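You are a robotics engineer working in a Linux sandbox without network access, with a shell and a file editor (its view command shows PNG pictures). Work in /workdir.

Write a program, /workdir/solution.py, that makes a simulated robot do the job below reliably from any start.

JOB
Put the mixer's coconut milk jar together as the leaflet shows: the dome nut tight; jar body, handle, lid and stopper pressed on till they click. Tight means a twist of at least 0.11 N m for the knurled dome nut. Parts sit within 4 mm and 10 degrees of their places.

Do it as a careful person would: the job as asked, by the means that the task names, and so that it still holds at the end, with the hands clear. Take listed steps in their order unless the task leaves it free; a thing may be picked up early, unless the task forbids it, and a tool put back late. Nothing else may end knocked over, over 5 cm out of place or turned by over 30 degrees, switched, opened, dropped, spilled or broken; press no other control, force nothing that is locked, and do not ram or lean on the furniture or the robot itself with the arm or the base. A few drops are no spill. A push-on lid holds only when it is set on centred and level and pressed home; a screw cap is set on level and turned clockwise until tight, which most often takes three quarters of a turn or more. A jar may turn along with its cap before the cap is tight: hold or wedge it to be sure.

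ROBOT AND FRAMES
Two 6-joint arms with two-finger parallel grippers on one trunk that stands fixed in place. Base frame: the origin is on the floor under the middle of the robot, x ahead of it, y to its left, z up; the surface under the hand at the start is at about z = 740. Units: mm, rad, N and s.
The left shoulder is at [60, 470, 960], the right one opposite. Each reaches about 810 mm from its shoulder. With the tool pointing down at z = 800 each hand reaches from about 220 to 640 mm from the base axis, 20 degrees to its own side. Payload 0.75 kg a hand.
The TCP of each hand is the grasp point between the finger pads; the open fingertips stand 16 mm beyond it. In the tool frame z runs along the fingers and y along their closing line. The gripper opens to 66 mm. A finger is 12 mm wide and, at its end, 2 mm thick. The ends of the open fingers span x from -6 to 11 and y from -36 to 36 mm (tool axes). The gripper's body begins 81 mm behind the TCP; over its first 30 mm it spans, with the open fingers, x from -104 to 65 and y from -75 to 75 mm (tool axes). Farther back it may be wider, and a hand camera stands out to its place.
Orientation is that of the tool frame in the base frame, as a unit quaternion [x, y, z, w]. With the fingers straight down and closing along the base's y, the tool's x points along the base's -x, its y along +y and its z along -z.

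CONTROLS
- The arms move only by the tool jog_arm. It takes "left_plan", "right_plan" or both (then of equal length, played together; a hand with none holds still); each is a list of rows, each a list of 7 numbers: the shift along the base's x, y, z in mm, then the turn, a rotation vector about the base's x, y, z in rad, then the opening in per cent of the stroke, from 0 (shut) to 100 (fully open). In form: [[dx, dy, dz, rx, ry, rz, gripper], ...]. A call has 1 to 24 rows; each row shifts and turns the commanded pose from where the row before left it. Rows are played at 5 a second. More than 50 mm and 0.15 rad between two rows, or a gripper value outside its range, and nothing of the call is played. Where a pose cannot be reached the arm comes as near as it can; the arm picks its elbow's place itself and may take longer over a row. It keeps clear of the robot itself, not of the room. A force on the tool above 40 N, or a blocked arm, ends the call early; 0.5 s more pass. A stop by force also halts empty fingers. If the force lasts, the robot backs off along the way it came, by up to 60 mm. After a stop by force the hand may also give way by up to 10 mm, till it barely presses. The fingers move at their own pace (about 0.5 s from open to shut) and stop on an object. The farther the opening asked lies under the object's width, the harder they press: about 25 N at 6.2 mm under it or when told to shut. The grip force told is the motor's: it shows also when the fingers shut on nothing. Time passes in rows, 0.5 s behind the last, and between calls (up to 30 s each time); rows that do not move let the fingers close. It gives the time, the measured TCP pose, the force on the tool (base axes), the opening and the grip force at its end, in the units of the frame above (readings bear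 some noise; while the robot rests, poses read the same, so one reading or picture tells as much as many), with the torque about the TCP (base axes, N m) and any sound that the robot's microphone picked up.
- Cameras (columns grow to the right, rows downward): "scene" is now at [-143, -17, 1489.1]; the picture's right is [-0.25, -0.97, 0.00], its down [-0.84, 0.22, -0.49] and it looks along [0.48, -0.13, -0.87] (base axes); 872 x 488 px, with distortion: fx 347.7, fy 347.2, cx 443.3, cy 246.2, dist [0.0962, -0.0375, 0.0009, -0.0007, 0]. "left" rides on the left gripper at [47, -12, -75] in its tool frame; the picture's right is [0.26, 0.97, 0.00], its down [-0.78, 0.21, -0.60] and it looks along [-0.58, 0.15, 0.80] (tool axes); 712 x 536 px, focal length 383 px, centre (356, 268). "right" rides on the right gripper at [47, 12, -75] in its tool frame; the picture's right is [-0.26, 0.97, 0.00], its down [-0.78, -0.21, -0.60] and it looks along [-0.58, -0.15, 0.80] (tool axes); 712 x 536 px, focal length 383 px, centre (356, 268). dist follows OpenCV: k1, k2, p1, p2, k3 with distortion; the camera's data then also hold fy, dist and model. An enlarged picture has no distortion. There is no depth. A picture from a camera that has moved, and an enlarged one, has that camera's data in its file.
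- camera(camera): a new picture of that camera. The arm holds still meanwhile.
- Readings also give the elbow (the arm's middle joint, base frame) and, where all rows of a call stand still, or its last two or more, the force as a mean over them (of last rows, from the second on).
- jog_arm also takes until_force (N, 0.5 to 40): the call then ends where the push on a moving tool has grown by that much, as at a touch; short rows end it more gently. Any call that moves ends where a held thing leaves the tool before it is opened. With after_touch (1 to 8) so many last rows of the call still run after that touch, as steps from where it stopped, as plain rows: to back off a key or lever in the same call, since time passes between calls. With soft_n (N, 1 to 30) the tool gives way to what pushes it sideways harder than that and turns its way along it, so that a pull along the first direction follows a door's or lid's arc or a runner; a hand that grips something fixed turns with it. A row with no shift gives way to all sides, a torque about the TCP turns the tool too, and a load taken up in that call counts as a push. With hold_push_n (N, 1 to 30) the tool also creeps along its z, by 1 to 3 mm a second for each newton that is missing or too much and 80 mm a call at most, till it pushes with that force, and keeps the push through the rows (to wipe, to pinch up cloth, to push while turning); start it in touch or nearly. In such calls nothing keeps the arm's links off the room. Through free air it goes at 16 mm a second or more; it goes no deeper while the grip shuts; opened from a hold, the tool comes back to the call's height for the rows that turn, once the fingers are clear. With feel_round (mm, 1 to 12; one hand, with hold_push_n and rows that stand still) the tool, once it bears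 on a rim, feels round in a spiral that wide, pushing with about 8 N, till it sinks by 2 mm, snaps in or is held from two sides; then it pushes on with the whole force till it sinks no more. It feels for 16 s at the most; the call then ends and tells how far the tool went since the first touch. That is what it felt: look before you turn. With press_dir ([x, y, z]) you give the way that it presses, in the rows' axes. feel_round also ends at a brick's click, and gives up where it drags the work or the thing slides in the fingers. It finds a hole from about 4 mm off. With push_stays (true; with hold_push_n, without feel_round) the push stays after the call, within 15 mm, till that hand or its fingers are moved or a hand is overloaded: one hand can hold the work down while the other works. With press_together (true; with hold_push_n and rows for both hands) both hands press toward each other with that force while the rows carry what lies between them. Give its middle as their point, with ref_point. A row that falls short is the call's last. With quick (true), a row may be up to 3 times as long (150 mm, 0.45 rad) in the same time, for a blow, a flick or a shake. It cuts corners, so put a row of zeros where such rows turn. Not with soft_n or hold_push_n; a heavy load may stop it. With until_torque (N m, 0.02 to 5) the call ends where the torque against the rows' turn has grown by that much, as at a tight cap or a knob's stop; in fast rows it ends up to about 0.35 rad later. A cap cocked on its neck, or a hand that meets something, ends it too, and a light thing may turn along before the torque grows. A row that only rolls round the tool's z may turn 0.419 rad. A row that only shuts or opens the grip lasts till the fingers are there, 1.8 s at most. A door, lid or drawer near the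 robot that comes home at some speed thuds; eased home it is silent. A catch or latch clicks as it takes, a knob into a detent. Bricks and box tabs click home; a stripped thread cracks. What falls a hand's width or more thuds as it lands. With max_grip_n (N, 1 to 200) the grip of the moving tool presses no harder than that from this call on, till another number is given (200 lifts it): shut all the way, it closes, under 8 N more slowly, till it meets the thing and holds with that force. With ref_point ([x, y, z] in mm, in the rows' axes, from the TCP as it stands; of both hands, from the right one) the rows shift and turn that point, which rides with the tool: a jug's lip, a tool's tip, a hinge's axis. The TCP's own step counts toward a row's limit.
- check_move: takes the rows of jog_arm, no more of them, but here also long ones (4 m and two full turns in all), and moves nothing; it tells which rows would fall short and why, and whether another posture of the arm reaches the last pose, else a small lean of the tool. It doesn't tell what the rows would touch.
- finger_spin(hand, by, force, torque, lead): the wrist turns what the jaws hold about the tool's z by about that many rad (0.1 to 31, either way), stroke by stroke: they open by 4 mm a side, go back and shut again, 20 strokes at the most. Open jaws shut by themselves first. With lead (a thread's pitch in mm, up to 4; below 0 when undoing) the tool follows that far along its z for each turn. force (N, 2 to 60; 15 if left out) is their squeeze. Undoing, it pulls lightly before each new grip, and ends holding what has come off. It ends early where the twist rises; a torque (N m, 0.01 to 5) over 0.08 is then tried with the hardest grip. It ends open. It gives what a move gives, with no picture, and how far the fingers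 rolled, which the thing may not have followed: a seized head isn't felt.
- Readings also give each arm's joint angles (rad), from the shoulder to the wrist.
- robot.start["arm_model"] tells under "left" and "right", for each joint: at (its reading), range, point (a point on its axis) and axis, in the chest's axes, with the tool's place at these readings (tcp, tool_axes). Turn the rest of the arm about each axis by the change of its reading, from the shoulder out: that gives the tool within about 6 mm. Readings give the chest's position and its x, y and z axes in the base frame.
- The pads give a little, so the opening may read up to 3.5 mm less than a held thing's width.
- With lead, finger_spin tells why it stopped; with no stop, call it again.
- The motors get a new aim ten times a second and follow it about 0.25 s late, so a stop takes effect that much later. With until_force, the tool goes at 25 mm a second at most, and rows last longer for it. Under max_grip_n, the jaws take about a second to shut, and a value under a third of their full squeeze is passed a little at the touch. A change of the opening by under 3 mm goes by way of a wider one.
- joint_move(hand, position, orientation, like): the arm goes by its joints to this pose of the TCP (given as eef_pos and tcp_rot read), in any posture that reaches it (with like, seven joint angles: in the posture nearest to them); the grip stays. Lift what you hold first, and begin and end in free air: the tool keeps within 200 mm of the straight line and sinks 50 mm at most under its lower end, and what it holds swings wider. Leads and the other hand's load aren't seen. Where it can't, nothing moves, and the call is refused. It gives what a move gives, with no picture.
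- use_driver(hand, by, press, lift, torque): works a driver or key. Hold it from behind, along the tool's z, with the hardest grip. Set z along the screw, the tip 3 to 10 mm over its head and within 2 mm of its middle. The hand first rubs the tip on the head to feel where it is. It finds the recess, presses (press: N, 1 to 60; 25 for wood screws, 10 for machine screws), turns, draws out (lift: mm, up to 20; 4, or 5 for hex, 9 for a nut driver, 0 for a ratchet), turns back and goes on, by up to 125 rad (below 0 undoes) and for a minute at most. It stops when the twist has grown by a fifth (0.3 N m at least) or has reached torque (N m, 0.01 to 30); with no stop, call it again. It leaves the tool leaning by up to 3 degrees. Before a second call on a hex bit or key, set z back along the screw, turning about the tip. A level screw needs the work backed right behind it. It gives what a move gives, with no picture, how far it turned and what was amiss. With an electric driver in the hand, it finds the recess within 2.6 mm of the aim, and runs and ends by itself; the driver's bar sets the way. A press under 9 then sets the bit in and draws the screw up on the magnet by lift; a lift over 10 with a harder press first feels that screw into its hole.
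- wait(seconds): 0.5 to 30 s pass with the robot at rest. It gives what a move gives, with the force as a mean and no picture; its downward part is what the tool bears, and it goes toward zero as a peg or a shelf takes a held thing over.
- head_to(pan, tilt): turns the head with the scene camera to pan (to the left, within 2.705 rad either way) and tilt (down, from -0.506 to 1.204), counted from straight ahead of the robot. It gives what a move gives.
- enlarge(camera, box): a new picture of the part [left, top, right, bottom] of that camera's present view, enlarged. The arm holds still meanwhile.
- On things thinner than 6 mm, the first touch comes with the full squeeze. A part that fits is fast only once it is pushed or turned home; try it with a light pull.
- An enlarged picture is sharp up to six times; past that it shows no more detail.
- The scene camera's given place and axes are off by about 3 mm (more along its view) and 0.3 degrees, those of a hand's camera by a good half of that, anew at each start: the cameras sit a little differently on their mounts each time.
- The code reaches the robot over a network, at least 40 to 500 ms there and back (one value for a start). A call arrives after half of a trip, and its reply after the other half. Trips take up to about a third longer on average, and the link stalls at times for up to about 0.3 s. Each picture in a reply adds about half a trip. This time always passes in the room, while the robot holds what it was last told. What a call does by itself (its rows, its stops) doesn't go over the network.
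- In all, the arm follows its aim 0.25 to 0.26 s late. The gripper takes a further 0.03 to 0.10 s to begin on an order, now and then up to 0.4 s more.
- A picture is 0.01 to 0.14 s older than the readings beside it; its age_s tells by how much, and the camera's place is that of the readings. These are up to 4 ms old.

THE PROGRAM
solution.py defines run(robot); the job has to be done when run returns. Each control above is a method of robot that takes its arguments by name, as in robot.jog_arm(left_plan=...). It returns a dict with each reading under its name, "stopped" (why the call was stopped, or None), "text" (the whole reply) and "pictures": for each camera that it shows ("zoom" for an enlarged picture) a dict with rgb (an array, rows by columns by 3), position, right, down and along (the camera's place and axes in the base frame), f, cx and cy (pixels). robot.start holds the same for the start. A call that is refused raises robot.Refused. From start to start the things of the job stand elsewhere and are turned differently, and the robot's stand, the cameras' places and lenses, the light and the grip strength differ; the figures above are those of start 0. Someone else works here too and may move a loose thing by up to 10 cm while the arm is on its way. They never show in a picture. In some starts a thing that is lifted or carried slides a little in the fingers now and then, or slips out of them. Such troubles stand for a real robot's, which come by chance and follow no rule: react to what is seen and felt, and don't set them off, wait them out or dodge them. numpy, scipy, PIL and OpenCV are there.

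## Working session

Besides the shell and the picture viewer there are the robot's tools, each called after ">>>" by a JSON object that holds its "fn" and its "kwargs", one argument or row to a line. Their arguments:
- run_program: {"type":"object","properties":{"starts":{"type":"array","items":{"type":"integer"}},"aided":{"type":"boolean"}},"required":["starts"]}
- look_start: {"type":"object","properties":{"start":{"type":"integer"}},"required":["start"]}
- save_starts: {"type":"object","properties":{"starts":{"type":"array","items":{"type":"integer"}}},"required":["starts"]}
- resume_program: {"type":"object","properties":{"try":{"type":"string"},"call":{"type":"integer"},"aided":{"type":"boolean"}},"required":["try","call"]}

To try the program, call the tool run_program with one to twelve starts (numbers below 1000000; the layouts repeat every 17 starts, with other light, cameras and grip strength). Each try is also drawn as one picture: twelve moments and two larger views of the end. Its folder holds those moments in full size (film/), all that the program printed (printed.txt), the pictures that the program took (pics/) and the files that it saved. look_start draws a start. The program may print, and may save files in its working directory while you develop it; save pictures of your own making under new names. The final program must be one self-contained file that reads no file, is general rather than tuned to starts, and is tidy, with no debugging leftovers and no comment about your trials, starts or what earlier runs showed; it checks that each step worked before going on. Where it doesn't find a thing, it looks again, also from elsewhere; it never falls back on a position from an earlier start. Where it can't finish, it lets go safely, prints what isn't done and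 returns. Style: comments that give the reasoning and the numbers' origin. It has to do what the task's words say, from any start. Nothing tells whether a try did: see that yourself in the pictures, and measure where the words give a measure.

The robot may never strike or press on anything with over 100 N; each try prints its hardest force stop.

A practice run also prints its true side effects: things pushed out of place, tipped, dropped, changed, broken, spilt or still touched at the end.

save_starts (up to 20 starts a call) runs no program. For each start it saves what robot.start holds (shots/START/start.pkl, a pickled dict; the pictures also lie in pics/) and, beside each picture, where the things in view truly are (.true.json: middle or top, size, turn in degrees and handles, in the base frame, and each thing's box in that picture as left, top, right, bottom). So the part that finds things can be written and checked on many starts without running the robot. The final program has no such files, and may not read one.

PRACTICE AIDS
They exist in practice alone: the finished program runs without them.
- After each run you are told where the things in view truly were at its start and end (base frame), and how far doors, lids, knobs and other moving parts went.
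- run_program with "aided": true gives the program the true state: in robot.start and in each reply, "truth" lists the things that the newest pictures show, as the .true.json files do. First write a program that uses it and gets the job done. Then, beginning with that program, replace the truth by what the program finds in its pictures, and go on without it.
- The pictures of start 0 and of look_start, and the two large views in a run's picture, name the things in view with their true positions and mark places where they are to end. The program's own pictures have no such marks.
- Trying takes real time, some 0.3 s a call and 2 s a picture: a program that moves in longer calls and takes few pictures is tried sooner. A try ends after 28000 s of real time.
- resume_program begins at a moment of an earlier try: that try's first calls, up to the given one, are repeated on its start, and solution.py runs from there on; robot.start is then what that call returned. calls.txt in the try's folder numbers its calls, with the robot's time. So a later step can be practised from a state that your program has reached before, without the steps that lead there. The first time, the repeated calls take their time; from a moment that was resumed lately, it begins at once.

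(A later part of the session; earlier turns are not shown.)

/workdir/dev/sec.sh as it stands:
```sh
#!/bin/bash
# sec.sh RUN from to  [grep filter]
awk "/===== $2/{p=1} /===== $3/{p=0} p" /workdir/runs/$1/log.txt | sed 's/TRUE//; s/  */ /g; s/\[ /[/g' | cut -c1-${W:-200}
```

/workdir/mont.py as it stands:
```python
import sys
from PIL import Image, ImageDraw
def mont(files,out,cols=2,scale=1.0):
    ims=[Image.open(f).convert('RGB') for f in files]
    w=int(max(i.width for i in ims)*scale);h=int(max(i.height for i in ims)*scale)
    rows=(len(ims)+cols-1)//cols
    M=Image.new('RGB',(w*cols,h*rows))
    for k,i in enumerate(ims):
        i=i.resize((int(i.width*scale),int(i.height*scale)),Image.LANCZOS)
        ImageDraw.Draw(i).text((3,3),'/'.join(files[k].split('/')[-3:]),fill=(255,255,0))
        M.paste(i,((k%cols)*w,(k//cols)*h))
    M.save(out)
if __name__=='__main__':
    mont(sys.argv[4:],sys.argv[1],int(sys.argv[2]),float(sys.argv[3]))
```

>>> {"fn": "run_program", "kwargs": {
  "starts": [51,52,53,54,55,56,63,64,65,66,67,78],
  "aided": true
}}

```text
start 51: the program ran to its end; ended at 1308 s after 771 calls; force stops 0; side effects: none; picture: runs/050_start51/film.png
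truly, at the start (base frame, mm): jar foot middle [456.0, -72.0, 779.0], turned -103.0 degrees; black seal bush middle [328.0, -251.0, 763.0], turned -86.0 degrees; four-armed beater middle [338.0, -380.0, 763.0], turned -86.0 degrees; brass spacer middle [393.0, -246.0, 763.0], turned -86.0 degrees; two-armed beater middle [417.0, -375.0, 763.0], turned -86.0 degrees; red gasket middle [503.0, -367.0, 756.0], turned -108.0 degrees; filter sleeve middle [534.0, 298.0, 801.0], turned 103.0 degrees; knurled dome nut middle [282.0, -247.0, 762.0], turned -24.0 degrees; jar body middle [520.0, 153.0, 804.0], turned -97.0 degrees; jar handle middle [355.0, -30.0, 755.0], turned -164.0 degrees; milk jar lid middle [392.0, 292.0, 767.0], turned -97.0 degrees; white stopper middle [474.0, -250.0, 768.0], turned -171.0 degrees; beater parts board middle [433.0, -318.0, 753.0], turned -86.0 degrees; jar parts board middle [458.0, 217.0, 788.0], turned -97.0 degrees
truly, at the end (base frame, mm): jar foot middle [344.0, -132.0, 779.0], turned 11.0 degrees; four-armed beater middle [345.0, -132.0, 787.0], turned 100.0 degrees; two-armed beater middle [345.0, -132.0, 803.0], turned 100.0 degrees; knurled dome nut middle [344.0, -132.0, 817.0], turned 140.0 degrees; jar body middle [346.0, -142.0, 831.0], turned -79.0 degrees; jar handle middle [361.0, -220.0, 835.0], turned -80.0 degrees; milk jar lid middle [344.0, -132.0, 890.0], turned 42.0 degrees; white stopper middle [344.0, -132.0, 911.0], turned -145.0 degrees; beater parts board middle [435.0, -319.0, 753.0], turned -86.0 degrees; jar parts board middle [458.0, 217.0, 788.0], turned -97.0 degrees; red tape gun middle [571.0, 619.0, 769.0], turned 0.0 degrees
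bush four spac two- nut gask slee body hand lid stop The jar is put together.

start 52: the program ran to its end; ended at 1325 s after 840 calls; force stops 0; side effects: none; picture: runs/050_start52/film.png
truly, at the start (base frame, mm): jar foot middle [476.0, -47.0, 779.0], turned -91.0 degrees; black seal bush middle [338.0, -240.0, 763.0], turned -90.0 degrees; four-armed beater middle [338.0, -370.0, 763.0], turned -90.0 degrees; brass spacer middle [403.0, -240.0, 763.0], turned -90.0 degrees; two-armed beater middle [418.0, -370.0, 763.0], turned -90.0 degrees; red gasket middle [335.0, -142.0, 744.0], turned 79.0 degrees; filter sleeve middle [323.0, 110.0, 801.0], turned -59.0 degrees; knurled dome nut middle [582.0, -81.0, 750.0], turned 82.0 degrees; jar body middle [506.0, 353.0, 799.0], turned -157.0 degrees; jar handle middle [629.0, 197.0, 751.0], turned 90.0 degrees; milk jar lid middle [320.0, 266.0, 767.0], turned 178.0 degrees; white stopper middle [479.0, -481.0, 755.0], turned 144.0 degrees; jar parts board middle [411.0, 179.0, 788.0], turned -93.0 degrees; beater parts board middle [438.0, -315.0, 753.0], turned -90.0 degrees
truly, at the end (base frame, mm): jar foot middle [369.0, -31.0, 779.0], turned -13.0 degrees; filter sleeve middle [368.0, -31.0, 819.0], turned 63.0 degrees; jar body middle [367.0, -41.0, 831.0], turned -103.0 degrees; jar handle middle [349.0, -119.0, 835.0], turned -103.0 degrees; milk jar lid middle [369.0, -31.0, 890.0], turned -6.0 degrees; beater parts board middle [437.0, -315.0, 753.0], turned -90.0 degrees; red tape gun middle [572.0, 618.0, 769.0], turned 0.0 degrees; jar parts board middle [428.0, 179.0, 788.0], turned -91.0 degrees
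truly, parts that move: brown carton right wall turns from 90 (shut) to 0 (open) degrees: 2 at the start, 2 to 2 on the way, 2 at the end
bush four spac two- nut gask slee body hand lid the stopper is not where it was
the stopper is not where it was
the stopper is not where it was
the stopper is not where it was
the stopper is nowhere to be seen
the stopper is not where it was
Giving up: too many setbacks
Not done: these parts are not fitted: stopper

start 53: the program ran to its end; ended at 849 s after 531 calls; force stops 0; side effects: none; picture: runs/050_start53/film.png
truly, at the start (base frame, mm): jar foot middle [361.0, -80.0, 779.0], turned -106.0 degrees; black seal bush middle [309.0, -264.0, 763.0], turned -88.0 degrees; four-armed beater middle [314.0, -394.0, 763.0], turned -88.0 degrees; brass spacer middle [374.0, -262.0, 763.0], turned -88.0 degrees; two-armed beater middle [393.0, -391.0, 763.0], turned -88.0 degrees; red gasket middle [536.0, -416.0, 756.0], turned 146.0 degrees; filter sleeve middle [501.0, 348.0, 795.0], turned 135.0 degrees; knurled dome nut middle [470.0, -154.0, 752.0], turned -4.0 degrees; jar body middle [555.0, 109.0, 804.0], turned 116.0 degrees; jar handle middle [487.0, -2.0, 755.0], turned -22.0 degrees; milk jar lid middle [361.0, 208.0, 767.0], turned 98.0 degrees; white stopper middle [624.0, -102.0, 756.0], turned 77.0 degrees; jar parts board middle [438.0, 180.0, 788.0], turned -90.0 degrees; beater parts board middle [412.0, -335.0, 753.0], turned -88.0 degrees
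truly, at the end (base frame, mm): jar foot middle [306.0, -87.0, 779.0], turned 117.0 degrees; black seal bush middle [306.0, -86.0, 778.0], turned 126.0 degrees; four-armed beater middle [306.0, -87.0, 787.0], turned 117.0 degrees; brass spacer middle [306.0, -87.0, 795.0], turned 130.0 degrees; two-armed beater middle [305.0, -86.0, 803.0], turned 26.0 degrees; red gasket middle [308.0, -87.0, 783.0], turned -40.0 degrees; filter sleeve middle [501.0, 348.0, 795.0], turned 135.0 degrees; knurled dome nut middle [306.0, -87.0, 817.0], turned 112.0 degrees; jar body middle [555.0, 109.0, 804.0], turned 116.0 degrees; jar handle middle [487.0, -2.0, 755.0], turned -22.0 degrees; milk jar lid middle [361.0, 208.0, 767.0], turned 98.0 degrees; white stopper middle [624.0, -102.0, 756.0], turned 77.0 degrees; beater parts board middle [411.0, -336.0, 753.0], turned -88.0 degrees; red tape gun middle [572.0, 618.0, 769.0], turned 0.0 degrees; jar parts board middle [438.0, 180.0, 788.0], turned -90.0 degrees
bush four spac two- nut the right arm was stopped: stopped in row 13 (right hand): the held thing left the tool; the commanded pose is now the measured one
the right arm was stopped: stopped in row 7 (right hand): the held thing left the tool; the commanded pose is now the measured one
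the gasket is not in its seat
no hand has a way to bring the gasket to its place
no hand has a way to bring the gasket to its place
no hand has a way to bring the gasket to its place
Giving up: too many setbacks
Not done: these parts are not fitted: gasket, sleeve, body, handle, lid, stopper

start 54: the program ran to its end; ended at 1324 s after 853 calls; force stops 0; side effects: none; picture: runs/050_start54/film.png
truly, at the start (base frame, mm): jar foot middle [423.0, -125.0, 779.0], turned 1.0 degrees; black seal bush middle [407.0, -257.0, 763.0], turned -95.0 degrees; four-armed beater middle [395.0, -386.0, 763.0], turned -95.0 degrees; brass spacer middle [472.0, -263.0, 763.0], turned -95.0 degrees; two-armed beater middle [474.0, -394.0, 763.0], turned -95.0 degrees; red gasket middle [646.0, -438.0, 754.0], turned 23.0 degrees; filter sleeve middle [627.0, 240.0, 801.0], turned -24.0 degrees; knurled dome nut middle [547.0, -449.0, 762.0], turned -49.0 degrees; jar body middle [608.0, 77.0, 804.0], turned 155.0 degrees; jar handle middle [386.0, 9.0, 763.0], turned 100.0 degrees; milk jar lid middle [469.0, 264.0, 767.0], turned -97.0 degrees; white stopper middle [635.0, -64.0, 756.0], turned -132.0 degrees; jar parts board middle [501.0, 144.0, 788.0], turned -88.0 degrees; beater parts board middle [500.0, -341.0, 753.0], turned -95.0 degrees
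truly, at the end (base frame, mm): jar foot middle [375.0, -148.0, 779.0], turned -172.0 degrees; red gasket middle [376.0, -147.0, 774.0], turned 163.0 degrees; filter sleeve middle [375.0, -148.0, 819.0], turned -81.0 degrees; jar body middle [365.0, -149.0, 831.0], turned -172.0 degrees; jar handle middle [287.0, -160.0, 835.0], turned -172.0 degrees; milk jar lid middle [375.0, -148.0, 890.0], turned -46.0 degrees; white stopper middle [375.0, -148.0, 911.0], turned 180.0 degrees; beater parts board middle [498.0, -342.0, 753.0], turned -95.0 degrees; red tape gun middle [622.0, 568.0, 769.0], turned 0.0 degrees
bush four spac two- nut the gasket is not in its seat
gask slee body hand lid the stopper is not in its seat
stop The jar is put together.

start 55: the program ran to its end; ended at 1202 s after 750 calls; force stops 0; side effects: none; picture: runs/050_start55/film.png
truly, at the start (base frame, mm): jar foot middle [443.0, -120.0, 779.0], turned 85.0 degrees; black seal bush middle [372.0, -305.0, 763.0], turned -86.0 degrees; four-armed beater middle [381.0, -434.0, 763.0], turned -86.0 degrees; brass spacer middle [436.0, -300.0, 763.0], turned -86.0 degrees; two-armed beater middle [461.0, -429.0, 763.0], turned -86.0 degrees; red gasket middle [636.0, -477.0, 752.0], turned 12.0 degrees; filter sleeve middle [613.0, 218.0, 801.0], turned -54.0 degrees; knurled dome nut middle [657.0, -339.0, 750.0], turned 83.0 degrees; jar body middle [591.0, 64.0, 804.0], turned -111.0 degrees; jar handle middle [554.0, -177.0, 755.0], turned 86.0 degrees; milk jar lid middle [458.0, 245.0, 767.0], turned 82.0 degrees; white stopper middle [656.0, -86.0, 756.0], turned -83.0 degrees; beater parts board middle [477.0, -372.0, 753.0], turned -86.0 degrees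; jar parts board middle [470.0, 134.0, 788.0], turned -88.0 degrees
truly, at the end (base frame, mm): jar foot middle [385.0, -72.0, 779.0], turned 17.0 degrees; four-armed beater middle [385.0, -72.0, 787.0], turned -163.0 degrees; two-armed beater middle [385.0, -72.0, 803.0], turned 105.0 degrees; filter sleeve middle [385.0, -73.0, 819.0], turned -55.0 degrees; knurled dome nut middle [385.0, -72.0, 817.0], turned -121.0 degrees; jar body middle [375.0, -75.0, 831.0], turned -164.0 degrees; jar handle middle [299.0, -97.0, 835.0], turned -163.0 degrees; milk jar lid middle [385.0, -72.0, 890.0], turned 157.0 degrees; white stopper middle [385.0, -72.0, 911.0], turned -27.0 degrees; beater parts board middle [476.0, -372.0, 753.0], turned -86.0 degrees; red tape gun middle [622.0, 568.0, 769.0], turned 0.0 degrees
bush four spac two- the foot is not where it was
nut gask slee body hand lid stop The jar is put together.

start 56: the program ran to its end; ended at 1241 s after 678 calls; force stops 0; side effects: none; picture: runs/050_start56/film.png
truly, at the start (base frame, mm): jar foot middle [420.0, -101.0, 779.0], turned 180.0 degrees; black seal bush middle [353.0, -263.0, 763.0], turned -86.0 degrees; four-armed beater middle [362.0, -392.0, 763.0], turned -86.0 degrees; brass spacer middle [418.0, -258.0, 763.0], turned -86.0 degrees; two-armed beater middle [442.0, -387.0, 763.0], turned -86.0 degrees; red gasket middle [527.0, -346.0, 756.0], turned -50.0 degrees; filter sleeve middle [611.0, 223.0, 789.0], turned 160.0 degrees; knurled dome nut middle [312.0, -159.0, 750.0], turned -25.0 degrees; jar body middle [489.0, 119.0, 804.0], turned -91.0 degrees; jar handle middle [576.0, 51.0, 762.0], turned -56.0 degrees; milk jar lid middle [365.0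, 339.0, 763.0], turned -79.0 degrees; white stopper middle [617.0, -176.0, 756.0], turned -172.0 degrees; jar parts board middle [420.0, 176.0, 788.0], turned -91.0 degrees; beater parts board middle [458.0, -330.0, 753.0], turned -86.0 degrees
truly, at the end (base frame, mm): jar foot middle [328.0, -49.0, 779.0], turned 18.0 degrees; four-armed beater middle [328.0, -48.0, 787.0], turned 19.0 degrees; two-armed beater middle [328.0, -48.0, 803.0], turned 108.0 degrees; filter sleeve middle [328.0, -48.0, 819.0], turned 117.0 degrees; knurled dome nut middle [328.0, -49.0, 817.0], turned 164.0 degrees; jar body middle [324.0, -39.0, 831.0], turned 108.0 degrees; jar handle middle [299.0, 37.0, 835.0], turned 108.0 degrees; milk jar lid middle [328.0, -49.0, 892.0], turned 105.0 degrees; white stopper middle [328.0, -49.0, 913.0], turned -142.0 degrees; beater parts board middle [458.0, -330.0, 753.0], turned -86.0 degrees; red tape gun middle [572.0, 618.0, 769.0], turned 0.0 degrees; jar parts board middle [420.0, 176.0, 788.0], turned -91.0 degrees
bush four spac two- nut gask slee body hand lid stop The jar is put together.

start 63: the program ran to its end; ended at 1270 s after 708 calls; force stops 0; side effects: none; picture: runs/050_start63/film.png
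truly, at the start (base frame, mm): jar foot middle [479.0, -115.0, 779.0], turned -93.0 degrees; black seal bush middle [354.0, -330.0, 763.0], turned -92.0 degrees; four-armed beater middle [349.0, -460.0, 763.0], turned -92.0 degrees; brass spacer middle [419.0, -332.0, 763.0], turned -92.0 degrees; two-armed beater middle [429.0, -463.0, 763.0], turned -92.0 degrees; red gasket middle [481.0, -561.0, 751.0], turned -90.0 degrees; filter sleeve middle [608.0, 250.0, 797.0], turned 176.0 degrees; knurled dome nut middle [349.0, -214.0, 750.0], turned -84.0 degrees; jar body middle [555.0, 81.0, 804.0], turned 20.0 degrees; jar handle middle [310.0, 167.0, 763.0], turned 14.0 degrees; milk jar lid middle [462.0, 335.0, 762.0], turned 77.0 degrees; white stopper middle [611.0, -70.0, 756.0], turned 99.0 degrees; jar parts board middle [439.0, 157.0, 788.0], turned -88.0 degrees; beater parts board middle [451.0, -409.0, 753.0], turned -92.0 degrees
truly, at the end (base frame, mm): jar foot middle [324.0, -86.0, 779.0], turned 118.0 degrees; four-armed beater middle [324.0, -86.0, 787.0], turned 29.0 degrees; two-armed beater middle [325.0, -86.0, 803.0], turned 27.0 degrees; knurled dome nut middle [324.0, -86.0, 817.0], turned 122.0 degrees; jar body middle [329.0, -95.0, 831.0], turned -61.0 degrees; jar handle middle [368.0, -164.0, 835.0], turned -61.0 degrees; milk jar lid middle [324.0, -86.0, 890.0], turned -44.0 degrees; white stopper middle [324.0, -86.0, 911.0], turned -8.0 degrees; beater parts board middle [450.0, -409.0, 753.0], turned -92.0 degrees; red tape gun middle [572.0, 568.0, 769.0], turned 0.0 degrees; brown carton right bottom flap middle [457.0, 758.0, 744.0], turned to -0.0 degrees (shut 90.0, open 0.0)
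truly, parts that move: brown carton right bottom flap turns from 90 (shut) to 0 (open) degrees: -0 at the start, -0 to -0 on the way, -0 at the end
bush four spac two- nut gask slee body hand lid stop The jar is put together.

start 64: the program ran to its end; ended at 1244 s after 726 calls; force stops 0; side effects: none; picture: runs/050_start64/film.png
truly, at the start (base frame, mm): jar foot middle [374.0, -139.0, 779.0], turned -144.0 degrees; black seal bush middle [289.0, -296.0, 763.0], turned -90.0 degrees; four-armed beater middle [289.0, -426.0, 763.0], turned -90.0 degrees; brass spacer middle [354.0, -296.0, 763.0], turned -90.0 degrees; two-armed beater middle [369.0, -426.0, 763.0], turned -90.0 degrees; red gasket middle [450.0, -319.0, 756.0], turned -53.0 degrees; filter sleeve middle [506.0, 303.0, 796.0], turned -161.0 degrees; knurled dome nut middle [571.0, -340.0, 750.0], turned -27.0 degrees; jar body middle [504.0, 80.0, 804.0], turned 97.0 degrees; jar handle middle [306.0, -1.0, 795.0], turned -31.0 degrees; milk jar lid middle [345.0, 268.0, 766.0], turned 122.0 degrees; white stopper middle [517.0, -196.0, 756.0], turned -90.0 degrees; jar parts board middle [417.0, 132.0, 788.0], turned -86.0 degrees; beater parts board middle [389.0, -371.0, 753.0], turned -90.0 degrees
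truly, at the end (base frame, mm): jar foot middle [378.0, -150.0, 779.0], turned 147.0 degrees; four-armed beater middle [378.0, -151.0, 787.0], turned -34.0 degrees; two-armed beater middle [378.0, -150.0, 803.0], turned -125.0 degrees; filter sleeve middle [380.0, -151.0, 819.0], turned -63.0 degrees; knurled dome nut middle [378.0, -150.0, 817.0], turned -90.0 degrees; jar body middle [384.0, -142.0, 831.0], turned 56.0 degrees; jar handle middle [428.0, -76.0, 835.0], turned 55.0 degrees; milk jar lid middle [378.0, -150.0, 890.0], turned -22.0 degrees; white stopper middle [378.0, -150.0, 911.0], turned -84.0 degrees; beater parts board middle [389.0, -372.0, 753.0], turned -90.0 degrees; red tape gun middle [521.0, 569.0, 769.0], turned 0.0 degrees; brown carton right bottom flap middle [407.0, 758.0, 744.0], turned to -0.0 degrees (shut 90.0, open 0.0)
truly, parts that move: brown carton right bottom flap turns from 90 (shut) to 0 (open) degrees: -0 at the start, -0 to -0 on the way, -0 at the end; brown carton right wall turns from 90 (shut) to 0 (open) degrees: 2 at the start, 2 to 2 on the way, 2 at the end
bush four spac two- nut gask the sleeve is not where it was
slee body hand lid stop The jar is put together.

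start 65: the program ran to its end; ended at 1106 s after 717 calls; force stops 0; side effects: none; picture: runs/050_start65/film.png
truly, at the start (base frame, mm): jar foot middle [465.0, -181.0, 779.0], turned -10.0 degrees; black seal bush middle [288.0, -340.0, 763.0], turned -90.0 degrees; four-armed beater middle [288.0, -470.0, 763.0], turned -90.0 degrees; brass spacer middle [353.0, -340.0, 763.0], turned -90.0 degrees; two-armed beater middle [368.0, -470.0, 763.0], turned -90.0 degrees; red gasket middle [489.0, -542.0, 754.0], turned -39.0 degrees; filter sleeve middle [474.0, 260.0, 789.0], turned -120.0 degrees; knurled dome nut middle [502.0, -448.0, 762.0], turned 6.0 degrees; jar body middle [492.0, 14.0, 804.0], turned 162.0 degrees; jar handle middle [279.0, -187.0, 755.0], turned 131.0 degrees; milk jar lid middle [324.0, 223.0, 766.0], turned -167.0 degrees; white stopper middle [415.0, -435.0, 768.0], turned -95.0 degrees; jar parts board middle [365.0, 84.0, 788.0], turned -89.0 degrees; beater parts board middle [388.0, -415.0, 753.0], turned -90.0 degrees; jar leaflet middle [715.0, -239.0, 873.0], turned -85.0 degrees
truly, at the end (base frame, mm): jar foot middle [408.0, -144.0, 779.0], turned -166.0 degrees; four-armed beater middle [409.0, -143.0, 787.0], turned -76.0 degrees; two-armed beater middle [408.0, -144.0, 803.0], turned -78.0 degrees; filter sleeve middle [408.0, -145.0, 819.0], turned -171.0 degrees; knurled dome nut middle [408.0, -144.0, 817.0], turned -124.0 degrees; jar body middle [398.0, -146.0, 831.0], turned -166.0 degrees; jar handle middle [321.0, -164.0, 835.0], turned -167.0 degrees; milk jar lid middle [408.0, -144.0, 890.0], turned 57.0 degrees; white stopper middle [408.0, -144.0, 911.0], turned -53.0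 degrees; beater parts board middle [388.0, -415.0, 753.0], turned -90.0 degrees; red tape gun middle [522.0, 518.0, 769.0], turned 0.0 degrees; brown carton right bottom flap middle [407.0, 708.0, 744.0], turned to -0.0 degrees (shut 90.0, open 0.0); brown carton back bottom flap middle [403.0, 741.0, 751.0], turned to 0.0 degrees (shut 90.0, open 0.0); brown carton right wall middle [493.0, 708.0, 744.0], turned to 2.0 degrees (shut 90.0, open 0.0); brown carton back wall middle [493.0, 741.0, 751.0], turned to 178.0 degrees (shut 90.0, open 0.0)
truly, parts that move: brown carton right bottom flap turns from 90 (shut) to 0 (open) degrees: -0 at the start, -0 to -0 on the way, -0 at the end; brown carton back bottom flap turns from 90 (shut) to 0 (open) degrees: 0 at the start, 0 to 0 on the way, 0 at the end; brown carton right wall turns from 90 (shut) to 0 (open) degrees: 2 at the start, 2 to 2 on the way, 2 at the end; brown carton back wall turns from 90 (shut) to 0 (open) degrees: 178 at the start, 178 to 178 on the way, 178 at the end
bush four spac two- nut gask slee body hand lid stop The jar is put together.

start 66: the program ran to its end; ended at 1324 s after 857 calls; force stops 0; side effects: none; picture: runs/050_start66/film.png
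truly, at the start (base frame, mm): jar foot middle [540.0, -114.0, 779.0], turned -120.0 degrees; black seal bush middle [372.0, -274.0, 763.0], turned -92.0 degrees; four-armed beater middle [368.0, -403.0, 763.0], turned -92.0 degrees; brass spacer middle [437.0, -276.0, 763.0], turned -92.0 degrees; two-armed beater middle [447.0, -406.0, 763.0], turned -92.0 degrees; red gasket middle [576.0, -498.0, 752.0], turned -127.0 degrees; filter sleeve middle [635.0, 301.0, 795.0], turned -180.0 degrees; knurled dome nut middle [563.0, -252.0, 762.0], turned -175.0 degrees; jar body middle [625.0, 134.0, 804.0], turned 76.0 degrees; jar handle middle [422.0, -3.0, 762.0], turned -146.0 degrees; milk jar lid middle [445.0, 261.0, 767.0], turned -121.0 degrees; white stopper middle [399.0, -92.0, 756.0], turned -75.0 degrees; beater parts board middle [469.0, -352.0, 753.0], turned -92.0 degrees; jar parts board middle [489.0, 132.0, 788.0], turned -88.0 degrees
truly, at the end (base frame, mm): jar foot middle [493.0, -160.0, 779.0], turned 1.0 degrees; jar body middle [493.0, -170.0, 831.0], turned -88.0 degrees; jar handle middle [496.0, -249.0, 835.0], turned -88.0 degrees; milk jar lid middle [493.0, -160.0, 890.0], turned -88.0 degrees; white stopper middle [493.0, -160.0, 911.0], turned -22.0 degrees; beater parts board middle [469.0, -352.0, 753.0], turned -92.0 degrees; red tape gun middle [622.0, 568.0, 769.0], turned 0.0 degrees
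truly, parts that move: brown carton right wall turns from 90 (shut) to 0 (open) degrees: 2 at the start, 2 to 2 on the way, 2 at the end; brown carton right bottom flap turns from 90 (shut) to 0 (open) degrees: -0 at the start, -0 to -0 on the way, -0 at the end
bush four spac two- nut gask the sleeve is not where it was
the sleeve is not where it was
slee body hand lid stop The jar is put together.

start 67: the program ran to its end; ended at 1150 s after 770 calls; force stops 0; side effects: none; picture: runs/050_start67/film.png
truly, at the start (base frame, mm): jar foot middle [528.0, -188.0, 779.0], turned -94.0 degrees; black seal bush middle [371.0, -349.0, 763.0], turned -88.0 degrees; four-armed beater middle [374.0, -479.0, 763.0], turned -88.0 degrees; brass spacer middle [436.0, -347.0, 763.0], turned -88.0 degrees; two-armed beater middle [454.0, -477.0, 763.0], turned -88.0 degrees; red gasket middle [394.0, -269.0, 751.0], turned -88.0 degrees; filter sleeve middle [490.0, 217.0, 801.0], turned -160.0 degrees; knurled dome nut middle [344.0, -137.0, 750.0], turned -127.0 degrees; jar body middle [515.0, 41.0, 804.0], turned -84.0 degrees; jar handle middle [324.0, 125.0, 763.0], turned -127.0 degrees; milk jar lid middle [346.0, 247.0, 762.0], turned 117.0 degrees; white stopper middle [569.0, -562.0, 756.0], turned -59.0 degrees; jar parts board middle [440.0, 89.0, 788.0], turned -84.0 degrees; beater parts board middle [473.0, -421.0, 753.0], turned -88.0 degrees
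truly, at the end (base frame, mm): jar foot middle [435.0, -133.0, 779.0], turned 146.0 degrees; filter sleeve middle [435.0, -133.0, 819.0], turned -103.0 degrees; jar body middle [430.0, -141.0, 831.0], turned -124.0 degrees; jar handle middle [385.0, -207.0, 835.0], turned -124.0 degrees; milk jar lid middle [435.0, -133.0, 890.0], turned -77.0 degrees; white stopper middle [435.0, -133.0, 911.0], turned -9.0 degrees; beater parts board middle [472.0, -422.0, 753.0], turned -88.0 degrees; red tape gun middle [571.0, 519.0, 769.0], turned 0.0 degrees; brown carton right bottom flap middle [457.0, 708.0, 744.0], turned to -0.0 degrees (shut 90.0, open 0.0); brown carton back bottom flap middle [453.0, 741.0, 751.0], turned to 0.0 degrees (shut 90.0, open 0.0)
truly, parts that move: brown carton right bottom flap turns from 90 (shut) to 0 (open) degrees: -0 at the start, -0 to -0 on the way, -0 at the end; brown carton back bottom flap turns from 90 (shut) to 0 (open) degrees: 0 at the start, 0 to 0 on the way, 0 at the end
bush four spac two- nut the gasket is not where it was
gask slee body hand lid stop The jar is put together.

start 78: the program ran to its end; ended at 1515 s after 838 calls; force stops 0; side effects: none; picture: runs/050_start78/film.png
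truly, at the start (base frame, mm): jar foot middle [590.0, -200.0, 779.0], turned 80.0 degrees; black seal bush middle [389.0, -440.0, 763.0], turned -83.0 degrees; four-armed beater middle [405.0, -569.0, 763.0], turned -83.0 degrees; brass spacer middle [454.0, -432.0, 763.0], turned -83.0 degrees; two-armed beater middle [485.0, -559.0, 763.0], turned -83.0 degrees; red gasket middle [631.0, -399.0, 754.0], turned 103.0 degrees; filter sleeve middle [600.0, 201.0, 795.0], turned 43.0 degrees; knurled dome nut middle [464.0, -152.0, 750.0], turned 147.0 degrees; jar body middle [556.0, 1.0, 804.0], turned 176.0 degrees; jar handle middle [367.0, -2.0, 763.0], turned -172.0 degrees; milk jar lid middle [429.0, 184.0, 765.0], turned 34.0 degrees; white stopper middle [375.0, -301.0, 756.0], turned 156.0 degrees; jar parts board middle [474.0, 37.0, 788.0], turned -90.0 degrees; beater parts board middle [498.0, -502.0, 753.0], turned -83.0 degrees
truly, at the end (base frame, mm): jar foot middle [365.0, -197.0, 779.0], turned 164.0 degrees; two-armed beater middle [365.0, -196.0, 803.0], turned -107.0 degrees; red gasket middle [366.0, -196.0, 774.0], turned -31.0 degrees; filter sleeve middle [366.0, -196.0, 819.0], turned -149.0 degrees; jar body middle [368.0, -187.0, 831.0], turned 74.0 degrees; jar handle middle [389.0, -110.0, 835.0], turned 74.0 degrees; milk jar lid middle [365.0, -197.0, 890.0], turned -91.0 degrees; white stopper middle [365.0, -197.0, 911.0], turned -85.0 degrees; beater parts board middle [498.0, -502.0, 753.0], turned -83.0 degrees; brown carton right bottom flap middle [507.0, 658.0, 744.0], turned to -0.0 degrees (shut 90.0, open 0.0); brown carton back bottom flap middle [503.0, 691.0, 751.0], turned to 0.0 degrees (shut 90.0, open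 0.0); red tape gun middle [622.0, 468.0, 769.0], turned 0.0 degrees
truly, parts that move: brown carton back bottom flap turns from 90 (shut) to 0 (open) degrees: 0 at the start, 0 to 0 on the way, 0 at the end; brown carton right bottom flap turns from 90 (shut) to 0 (open) degrees: -0 at the start, -0 to -0 on the way, -0 at the end; brown carton right top flap turns from 90 (shut) to 0 (open) degrees: -0 at the start, -0 to -0 on the way, -0 at the end; brown carton back wall turns from 90 (shut) to 0 (open) degrees: 178 at the start, 178 to 178 on the way, 178 at the end; brown carton right wall turns from 90 (shut) to 0 (open) degrees: 2 at the start, 2 to 2 on the way, 2 at the end
bush four spac two- nut gask slee body hand the left arm was stopped: stopped in row 8 (left hand): the held thing left the tool; the commanded pose is now the measured one
lid stop The jar is put together.
```

```bash
cd /workdir; grep -h "^END" runs/050*/log.txt; F='s/TRUE//; s/  */ /g; s/\[ /[/g'; W=230 dev/sec.sh 050_start52 stopper zzz | head -40; grep -h "SURVEY" runs/050_start52/log.txt | head -1 | sed "$F"
```

```text
END t1301 calls 770 cpu 570 mem 336 catches [1, 1, 1, 1]
END t1318 calls 839 cpu 541 mem 338 catches [1, 1, 1]
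END t825 calls 530 cpu 376 mem 337 catches []
END t1316 calls 852 cpu 529 mem 347 catches [1, 1, 1, 1]
END t1195 calls 749 cpu 502 mem 340 catches [1, 1, 1, 1]
END t1232 calls 677 cpu 445 mem 336 catches [1, 1, 1, 1]
END t1262 calls 707 cpu 468 mem 338 catches [1, 1, 1, 1]
END t1237 calls 725 cpu 502 mem 342 catches [1, 1, 1, 1]
END t1100 calls 716 cpu 487 mem 337 catches [1, 1, 1, 1]
END t1318 calls 856 cpu 590 mem 339 catches [1, 1, 1, 1]
END t1144 calls 769 cpu 491 mem 334 catches [1, 1, 1, 1]
END t1508 calls 837 cpu 517 mem 389 catches [1, 1, 1, 1]
===== stopper #665 t1012
[cp stop call 665]
 L155 #667 r 0.9mm 0.2d | stoppe 0.63/68 0.7mm 1.2d 
 INSPECT L156 #670 8s stopper [483. -479. 755.] y-90 t119 -> [483. -479. 755.] y-90 t118 ['0.62 t118', '0.62 t118', '0.29 t61', '0.27 t170'] topper [479, -481, 755] y144.0 t119
 PLAN stopper 22.9s cost 20.2 (r 639 38>28 [291. 121.][0.8 0. 0.6]) (l 645 32>20 [371. -30.])
 L157 #674 r 0.2mm 0.1d | stoppe 0.64/418 0.9mm 0.6d 
 L158 #676 r 0.1mm 0.0d | stoppe 0.70/107 0.5mm 0.7d 
 L159 #679 r 0.1mm 0.0d | stoppe 0.76/139 0.4mm 0.1d 
 L160 #684 r 0.4mm 0.0d | stoppe 0.50/456 0.3mm 0.7d 
 TOOK w18.2 q [-0.35 0.7 1.67 0.72 1.18 0.73] inhand [-0.5 -0.1 0.8 0.5 -1.3 -0.2] [482. -479. 781.] y-90 t118 topper [479, -481, 782] y144.0 t119
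 L161 #688 r 1.6mm 0.2d | stoppe 0.63/478 1.2mm 2.0d 
 #693 heard: thud []
 L162 #697 l 0.6mm 0.1d | stoppe 0.04/62 0.6mm 1.0d 
 INSPECT L163 #700 0s stopper [292. 136. 771.] y-120 t52 -> NONE ['0.03 t52'] topper [93, 156, 61] y-149.0 t119
SETBACK #700 the stopper is not where it was @ ['fit_part', 'put_on', 'fetch', 'inspect']
RECOVER #700
SURVEY L164 #707 foot [370. -30. 779.] y-13 t0; stoppe NONE; small [440. -314. 753.] y-90 t0; large [428. 180. 788.] y89 t0; leafle [736. -72. 873.] y-87 t0
===== stopper #707 t1084
 L165 #709 r 0.7mm 0.3d | lid 0.90/42 0.0mm 0.1d 
 INSPECT L166 #710 1s stopper NONE -> NONE [] topper [93, 156, 61] y-149.0 t119
 L167 #712 r 0.3mm 0.1d | lid 0.96/90 0.1mm 0.2d 
 INSPECT L168 #713 0s stopper NONE -> NONE [] topper [93, 156, 61] y-149.0 t119
 L169 #715 r 0.4mm 0.2d | lid 0.95/34 0.1mm 0.1d 
 INSPECT L170 #716 1s stopper NONE -> NONE [] topper [93, 156, 61] y-149.0 t119
 L171 #719 l 1.2mm 0.1d | lid 0.93/70 0.3mm 0.4d 
 INSPECT L172 #720 2s stopper NONE -> NONE [] topper [93, 156, 61] y-149.0 t119
 L173 #723 r 0.7mm 0.2d | 
 INSPECT L174 #724 5s stopper NONE -> NONE ['0.18 t0', '0.27 t53', '0.13 t0', '0.24 t179'] topper [93, 156, 61] y-149.0 t119
 L175 #726 r 0.4mm 0.0d | lid 0.91/47 0.1mm 0.1d 
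 INSPECT L176 #727 1s stopper NONE -> [672. 119. 756.] y134 t121 ['0.65 t121', '0.61 t52', '0.39 t0', '0.40 t121'] topper [93, 156, 61] y-149.0 t119
 L177 #730 l 1.0mm 0.2d | stoppe 0.10/41 0.4mm 0.4d 
 INSPECT L178 #733 10s stopper [672. 119. 756.] y134 t120 -> NONE ['0.12 t119', '0.11 t1', '0.10 t2', '0.10 t51'] topper [93, 156, 61] y-149.0 t119
SETBACK #733 the stopper is not where it was @ ['fit_part', 'put_on', 'fetch', 'inspect']
RECOVER #733
SURVEY L179 #740 foot [370. -30. 779.] y-13 t0; stoppe NONE; small [441. -314. 753.] y-89 t0; large [427. 181. 788.] y89 t0; leafle [736. -70. 873.] y-86 t0
===== stopper #740 t1144
 L180 #742 r 0.5mm 0.2d | lid 0.88/42 0.1mm 0.2d 
 INSPECT L181 #743 1s stopper NONE -> NONE [] topper [93, 156, 61] y-149.0 t119
 L182 #745 r 0.3mm 0.0d | lid 0.96/77 0.0mm 0.1d 
 INSPECT L183 #746 1s stopper NONE -> NONE [] topper [93, 156, 61] y-149.0 t119
SURVEY L1 #12 foot [477. -47. 779.] y-0 t0; bush [340. -240. 763.] y-90 t0; four-a [341. -371. 763.] y-90 t0; spacer [404. -240. 763.] y-90 t0; two-ar [421. -370. 763.] y-89 t0; nut [582. -80. 750.] y-0 t0; gasket [336. -142. 744.] y-0 t0; sleeve [323. 110. 801.] y0 t0; body [503. 352. 800.] y-156 t9; handle [629. 198. 751.] y91 t90; lid [318. 266. 767.] y-0 t0; stoppe [483. -481. 756.] y-90 t119; small [441. -315. 754.] y-90 t0; large [411. 180. 788.] y87 t0; leafle [736. -73. 872.] y-87 t0
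```

```bash
cd /workdir; W=230 dev/sec.sh 050_start53 gasket zzz | head -70
```

```text
===== gasket #384 t601
[cp gask call 384]
 L91 #386 r 0.4mm 0.1d | gasket 0.98/161 3.4mm 0.4d 
 INSPECT L92 #389 2s gasket [537. -414. 756.] y0 t0 -> [537. -414. 756.] y0 t0 ['0.92 t0', '0.92 t0'] gasket [536, -416, 756] y146.0 t0
 PLAN gasket 6.0s cost 9.9 (r 159 0>0 [307. -84.])
 L93 #392 r 0.2mm 0.0d | gasket 0.89/430 0.5mm 1.3d 
 L94 #394 r 0.1mm 0.1d | gasket 0.92/191 0.3mm 0.5d 
 L95 #397 r 0.2mm 0.0d | gasket 0.92/207 0.4mm 0.4d 
 L96 #401 r 0.1mm 0.0d | gasket 0.91/339 1.6mm 1.3d 
 TOOK w6.1 q [0.21 0.68 1.45 -0.04 1.04 -0.02] inhand [1. 0.3 0.3 0.2 -0.5 1.2] [536. -413. 782.] y-8 t0 gasket [534, -417, 782] y144.0 t0
 #402 STOP stopped in row 13 (right hand): the held thing left the tool; the commanded pose is now the measured one
SETBACK #403 the right arm was stopped: stopped in row 13 (right hand): the held thing left the tool; the commanded pose is now the measured one @ ['fit_part', 'put_on', 'fetch', 'carry', 'travel', 'follow', 'play']
RECOVER #403
SURVEY L97 #410 foot [307. -84. 779.] y27 t0; gasket [426. -281. 756.] y0 t0; sleeve [497. 348. 797.] y11 t12; body [556. 112. 803.] y117 t1; handle [488. -0. 753.] y-22 t57; lid [360. 209. 767.] y0 t0; stoppe [624. -99. 756.] y-0
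===== gasket #410 t645
 L98 #412 r 1.1mm 0.1d | foot 0.98/71 0.8mm 0.4d | gasket 0.98/161 0.4mm 0.0d 
 INSPECT L99 #415 2s gasket [427. -281. 756.] y0 t0 -> [427. -281. 756.] y0 t0 ['0.96 t0', '0.96 t0'] gasket [426, -283, 756] y89.0 t0
 PLAN gasket 5.8s cost 9.9 (r 269 0>0 [306. -83.])
 L100 #418 r 0.1mm 0.1d | gasket 0.90/436 0.7mm 0.0d 
 L101 #420 r 0.3mm 0.1d | gasket 0.98/196 0.3mm 0.0d 
 L102 #424 r 0.4mm 0.1d | gasket 0.94/205 0.2mm 0.0d 
 L103 #432 r 0.3mm 0.1d | gasket 0.90/333 1.0mm 0.3d 
 TOOK w5.8 q [0.59 0.49 1.79 -0.03 0.87 0.05] inhand [0.2 0.2 -0.5 0.3 0.2 0.4] [427. -280. 785.] y-65 t0 gasket [426, -282, 786] y88.0 t0
 #433 STOP stopped in row 7 (right hand): the held thing left the tool; the commanded pose is now the measured one
SETBACK #434 the right arm was stopped: stopped in row 7 (right hand): the held thing left the tool; the commanded pose is now the measured one @ ['fit_part', 'put_on', 'fetch', 'carry', 'travel', 'follow', 'play']
RECOVER #434
SURVEY L104 #441 foot [307. -84. 779.] y27 t0; gasket [419. -262. 760.] y-0 t4; sleeve [497. 349. 797.] y11 t12; body [555. 112. 803.] y116 t1; handle [487. 0. 754.] y-19 t59; lid [360. 210. 767.] y0 t0; stoppe [624. -99. 756.] y-
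===== gasket #441 t684
 L105 #443 r 0.7mm 0.2d | foot 0.97/71 0.7mm 0.2d | gasket 0.98/164 3.8mm 5.6d 
 INSPECT L106 #446 2s gasket [419. -261. 763.] y-0 t10 -> [420. -261. 764.] y3 t10 ['0.94 t10', '0.93 t10'] gasket [419, -263, 764] y90.0 t10
 PLAN gasket 13.0s cost 10.0 (r 445 10>0 [306. -83.])
 L107 #449 r 0.6mm 0.1d | foot 1.00/8 0.8mm 0.0d | gasket 0.93/432 0.8mm 0.9d 
 L108 #451 r 0.2mm 0.0d | foot 1.00/10 0.2mm 0.0d | gasket 0.95/195 0.3mm 0.1d 
 L109 #453 r 0.1mm 0.0d | gasket 0.92/207 0.6mm 0.3d 
 L110 #459 r 0.1mm 0.0d | foot 0.99/11 0.1mm 0.8d | gasket 0.90/340 0.8mm 0.7d 
 TOOK w6.4 q [0.58 0.59 1.6 0.09 1.12 0.02] inhand [1. 0.2 -1.6 0.3 -0.3 0.7] [420. -261. 791.] y172 t10 gasket [419, -263, 791] y90.0 t10
 INSERT q [0.93 0.55 1.54 -0.05 1.06 2.71]
[cp in_gask call 461]
 L111 #463 r 0.4mm 0.2d | foot 0.64/375 0.1mm 0.5d | gasket 0.80/340 0.1mm 0.5d off [-2. 0.8 48.2] rot [0.6 -0.5 0. ] r foot [307, -85, 779] y117.0 t0 | gasket [304, -85, 822] y-40.0 t1
 L112 #466 r 0.1mm 0.1d | foot 0.74/250 0.2mm 0.0d | gasket 0.85/329 0.1mm 0.3d off [0.1 0.8 24.2] rot [0.5 -0.2 0. ] r foot [307, -85, 779] y117.0 t0 | gasket [306, -85, 798] y-40.0 t0
 L113 #472 r 0.2mm 0.1d | foot 0.76/256 0.1mm 0.1d | gasket 0.82/329 0.1mm 0.2d off [1.1 1.5 24.1] rot [0.6 -0.6 0. ] r foot [307, -85, 779] y117.0 t0 | gasket [307, -84, 798] y-41.0 t0
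 L114 #475 r 0.1mm 0.0d | foot 0.72/228 0.2mm 0.0d | gasket 0.84/327 0.0mm 0.0d off [0. -0. 24.3] rot [0.2 -0.3 -0. ] r foot [307, -85, 779] y117.0 t0 | gasket [306, -86, 798] y-41.0 t1
 L115 #478 r 0.1mm 0.0d | foot 0.71/253 0.2mm 0.1d | gasket 0.90/315 0.3mm 0.5d off [-0.2 -0. 13.1] rot [-0.5 -0. 0. ] r foot [307, -85, 779] y117.0 t0 | gasket [306, -85, 787] y-41.0 t1
 L116 #485 r 1.0mm 0.2d | foot 0.77/631 1.4mm 0.6d | gasket 0.91/520 8.8mm 10.6d off [2.6 -0.5 8.4] rot [-2.2 -10.4 -0.5] r foot [306, -87, 779] y117.0 t0 | gasket [308, -87, 783] y-40.0 t11
 MISFIT 8.8
SETBACK #485 the gasket is not in its seat @ ['fit_part']
RECOVER #485
SURVEY L117 #492 foot [306. -85. 779.] y27 t0; sleeve [497. 349. 797.] y11 t12; body [555. 111. 804.] y115 t1; handle [487. 0. 754.] y-20 t58; lid [360. 210. 767.] y0 t0; stoppe [624. -99. 756.] y-0 t0; small [412. -334. 753.] y-8
===== gasket #492 t744
 L118 #494 r 0.3mm 0.1d | foot 0.92/152 0.2mm 0.1d | gasket 0.95/115 0.3mm 0.2d off [2.4 -0.5 8.5] rot [-2.1 -10.3 -0.5] r foot [306, -87, 779] y117.0 t0 | gasket [308, -87, 783] y-40.0 t11
 INSPECT L119 #497 45s foot [306. -85. 779.] y27 t0 -> [306. -85. 779.] y27 t0 ['0.90 t0', '0.90 t0', '0.63 t0', '0.58 t0'] r foot [306, -87, 779] y117.0 t0
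 L120 #500 r 1.5mm 0.3d | foot 0.85/624 1.0mm 0.0d | gasket 0.91/508 8.9mm 10.2d off [2.6 -0.5 8.5] rot [-2.2 -10.5 -0.5] r foot [306, -87, 779] y117.0 t0 | gasket [308, -87, 783] y-40.0 t11
 MISFIT 8.9
SETBACK #500 no hand has a way to bring the gasket to its place @ ['fit_part', 'put_on', 'fetch', 'plan']
RECOVER #500
SURVEY L121 #507 foot [306. -86. 779.] y27 t0; gasket [308. -86. 782.] y43 t11; sleeve [497. 348. 797.] y11 t12; body [555. 111. 804.] y116 t1; handle [486. -1. 755.] y-22 t59; lid [359. 209. 767.] y0 t0; stoppe [624. -100. 756.] 
===== gasket #507 t780
 L122 #509 r 1.2mm 0.1d | foot 0.92/155 0.3mm 0.1d | gasket 0.95/116 0.2mm 0.2d off [2.3 -0.5 8.6] rot [-2.1 -10.3 -0.5] r foot [306, -87, 779] y117.0 t0 | gasket [308, -87, 783] y-40.0 t11
 INSPECT L123 #512 42s foot [306. -86. 779.] y28 t0 -> [306. -86. 779.] y27 t0 ['0.86 t0', '0.86 t0', '0.82 t0', '0.65 t0'] r foot [306, -87, 779] y117.0 t0
 L124 #515 r 1.1mm 0.3d | foot 0.84/629 1.7mm 0.0d | gasket 0.92/506 8.8mm 10.3d off [2.6 -0.4 8.5] rot [-2.2 -10.5 -0.5] r foot [306, -87, 779] y117.0 t0 | gasket [308, -87, 783] y-40.0 t11
 MISFIT 8.8
SETBACK #515 no hand has a way to bring the gasket to its place @ ['fit_part', 'put_on', 'fetch', 'plan']
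RECOVER #515
SURVEY L125 #522 foot [305. -87. 779.] y27 t0; gasket [307. -88. 782.] y44 t11; sleeve [497. 347. 797.] y12 t12; body [555. 110. 803.] y116 t1; handle [486. -2. 754.] y-23 t59; lid [359. 208. 767.] y0 t0; stoppe [624. -101. 756.] 
===== gasket #522 t816
 L126 #524 r 2.0mm 0.1d | foot 0.91/153 0.5mm 0.2d | gasket 0.96/114 0.3mm 0.2d off [2.2 -0.6 8.6] rot [-2. -10.4 -0.5] r foot [306, -87, 779] y117.0 t0 | gasket [308, -87, 783] y-40.0 t11
 INSPECT L127 #527 45s foot [306. -87. 779.] y28 t0 -> [305. -88. 779.] y27 t0 ['0.87 t0', '0.81 t0', '0.71 t0', '0.65 t0'] r foot [306, -87, 779] y117.0 t0
 L128 #530 r 0.7mm 0.3d | foot 0.86/640 1.1mm 0.0d | gasket 0.92/504 8.9mm 10.2d off [2.5 -0.4 8.5] rot [-2.1 -10.5 -0.5] r foot [306, -87, 779] y117.0 t0 | gasket [308, -87, 783] y-40.0 t11
 MISFIT 8.9
SETBACK #530 no hand has a way to bring the gasket to its place @ ['fit_part', 'put_on', 'fetch', 'plan']
```

```bash
cd /workdir; W=230 dev/sec.sh 050_start54 gasket sleeve | head -40; rm -f /tmp/m.png; python3 mont.py /tmp/m.png 1 0.8 runs/050_start53/look115.jpg runs/050_start53/look116.jpg runs/050_start52/look161.jpg
```

```text
===== gasket #363 t546
[cp gask call 363]
 L81 #365 r 0.9mm 0.3d | gasket 0.98/161 2.6mm 0.6d 
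 INSPECT L82 #368 2s gasket [650. -439. 754.] y-0 t13 -> [650. -439. 754.] y-6 t13 ['0.92 t13', '0.92 t13'] gasket [645, -438, 754] y23.0 t13
 PLAN gasket 4.8s cost 12.1 (r 94 6>10 [373. -148.])
 L83 #372 r 0.7mm 0.2d | foot 0.95/45 0.8mm 0.6d | gasket 0.85/404 1.5mm 1.0d 
 L84 #374 r 0.2mm 0.1d | gasket 0.94/197 0.5mm 0.7d 
 L85 #380 r 0.1mm 0.0d | gasket 0.87/206 0.5mm 0.3d 
 L86 #384 r 0.2mm 0.2d | gasket 0.89/331 1.0mm 0.2d 
 TOOK w5.9 q [0.01 1.06 0.71 -0.03 1.51 -2.37] inhand [0.4 0.2 -3. 0.9 0.3 -0.2] [650. -439. 781.] y170 t14 gasket [645, -439, 782] y24.0 t13
 INSERT q [0.66 0.55 1.56 0.21 0.97 2.05]
[cp in_gask call 386]
 L87 #388 r 0.6mm 0.3d | foot 0.78/250 0.3mm 0.5d | gasket 0.89/331 0.4mm 0.5d off [5. 1.5 49. ] rot [0.1 0. -0. ] r foot [369, -145, 779] y-171.0 t0 | gasket [374, -144, 823] y162.0 t1
 L88 #391 r 0.1mm 0.0d | foot 0.55/278 0.3mm 0.6d | gasket 0.90/323 0.2mm 0.3d off [5.6 2.6 25.8] rot [0.1 -0.3 0. ] r foot [369, -145, 779] y-171.0 t0 | gasket [374, -143, 800] y162.0 t1
 L89 #397 r 0.2mm 0.0d | foot 0.76/223 0.2mm 0.1d | gasket 0.89/334 0.3mm 0.6d off [-0.3 -0. 27.1] rot [-0.9 -0.4 -0. ] r foot [369, -145, 779] y-171.0 t0 | gasket [369, -145, 801] y162.0 t1
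 L90 #400 r 0.1mm 0.1d | foot 0.70/244 0.2mm 0.0d | gasket 0.88/321 0.1mm 0.5d off [-0.4 1. 13.8] rot [0.2 0.1 -0. ] r foot [369, -145, 779] y-171.0 t0 | gasket [369, -144, 787] y162.0 t1
 L91 #407 r 1.3mm 0.2d | foot 0.73/733 4.6mm 1.1d | gasket 0.59/470 4.7mm 6.3d off [0.1 0.4 4.7] rot [0.2 6.3 0.2] r foot [375, -147, 779] y-172.0 t0 | gasket [376, -147, 774] y163.0 t0
 MISFIT 4.7
SETBACK #407 the gasket is not in its seat @ ['fit_part']
RECOVER #407
SURVEY L92 #414 foot [378. -149. 779.] y8 t0; sleeve [628. 239. 802.] y-0 t1; body [613. 75. 802.] y155 t3; handle [390. 8. 760.] y100 t90; lid [471. 264. 767.] y0 t1; stoppe [638. -65. 756.] y-0 t0; small [501. -343. 753.] y-95 t
===== gasket #414 t624
 L93 #416 r 0.9mm 0.2d | foot 0.84/190 0.8mm 0.2d | gasket 0.69/99 0.2mm 0.0d off [0.2 0.2 4.6] rot [0.2 6.3 0.2] r foot [375, -147, 779] y-172.0 t0 | gasket [376, -147, 774] y163.0 t0
 INSPECT L94 #419 44s foot [379. -149. 779.] y8 t0 -> [379. -150. 779.] y8 t0 ['0.78 t0', '0.73 t0', '0.61 t0'] r foot [375, -147, 779] y-172.0 t0
 L95 #422 r 0.9mm 0.2d | foot 0.77/829 0.5mm 0.1d | gasket 0.91/431 0.8mm 0.2d off [0.8 0.2 -0.1] rot [0.2 -0.2 0. ] r foot [375, -147, 779] y-172.0 t0 | gasket [376, -147, 774] y163.0 t0
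 MISFIT 0.8
 L96 #425 r 0.1mm 0.1d | foot 0.77/829 0.1mm 0.1d | gasket 0.91/431 0.8mm 0.2d off [0.8 0.2 -0.1] rot [0.2 -0.2 0. ] r foot [375, -147, 779] y-172.0 t0 | gasket [376, -147, 774] y163.0 t0
 MISFIT 0.8
 DONE r foot [375, -147, 779] y-172.0 t0 | gasket [376, -147, 774] y163.0 t0
```

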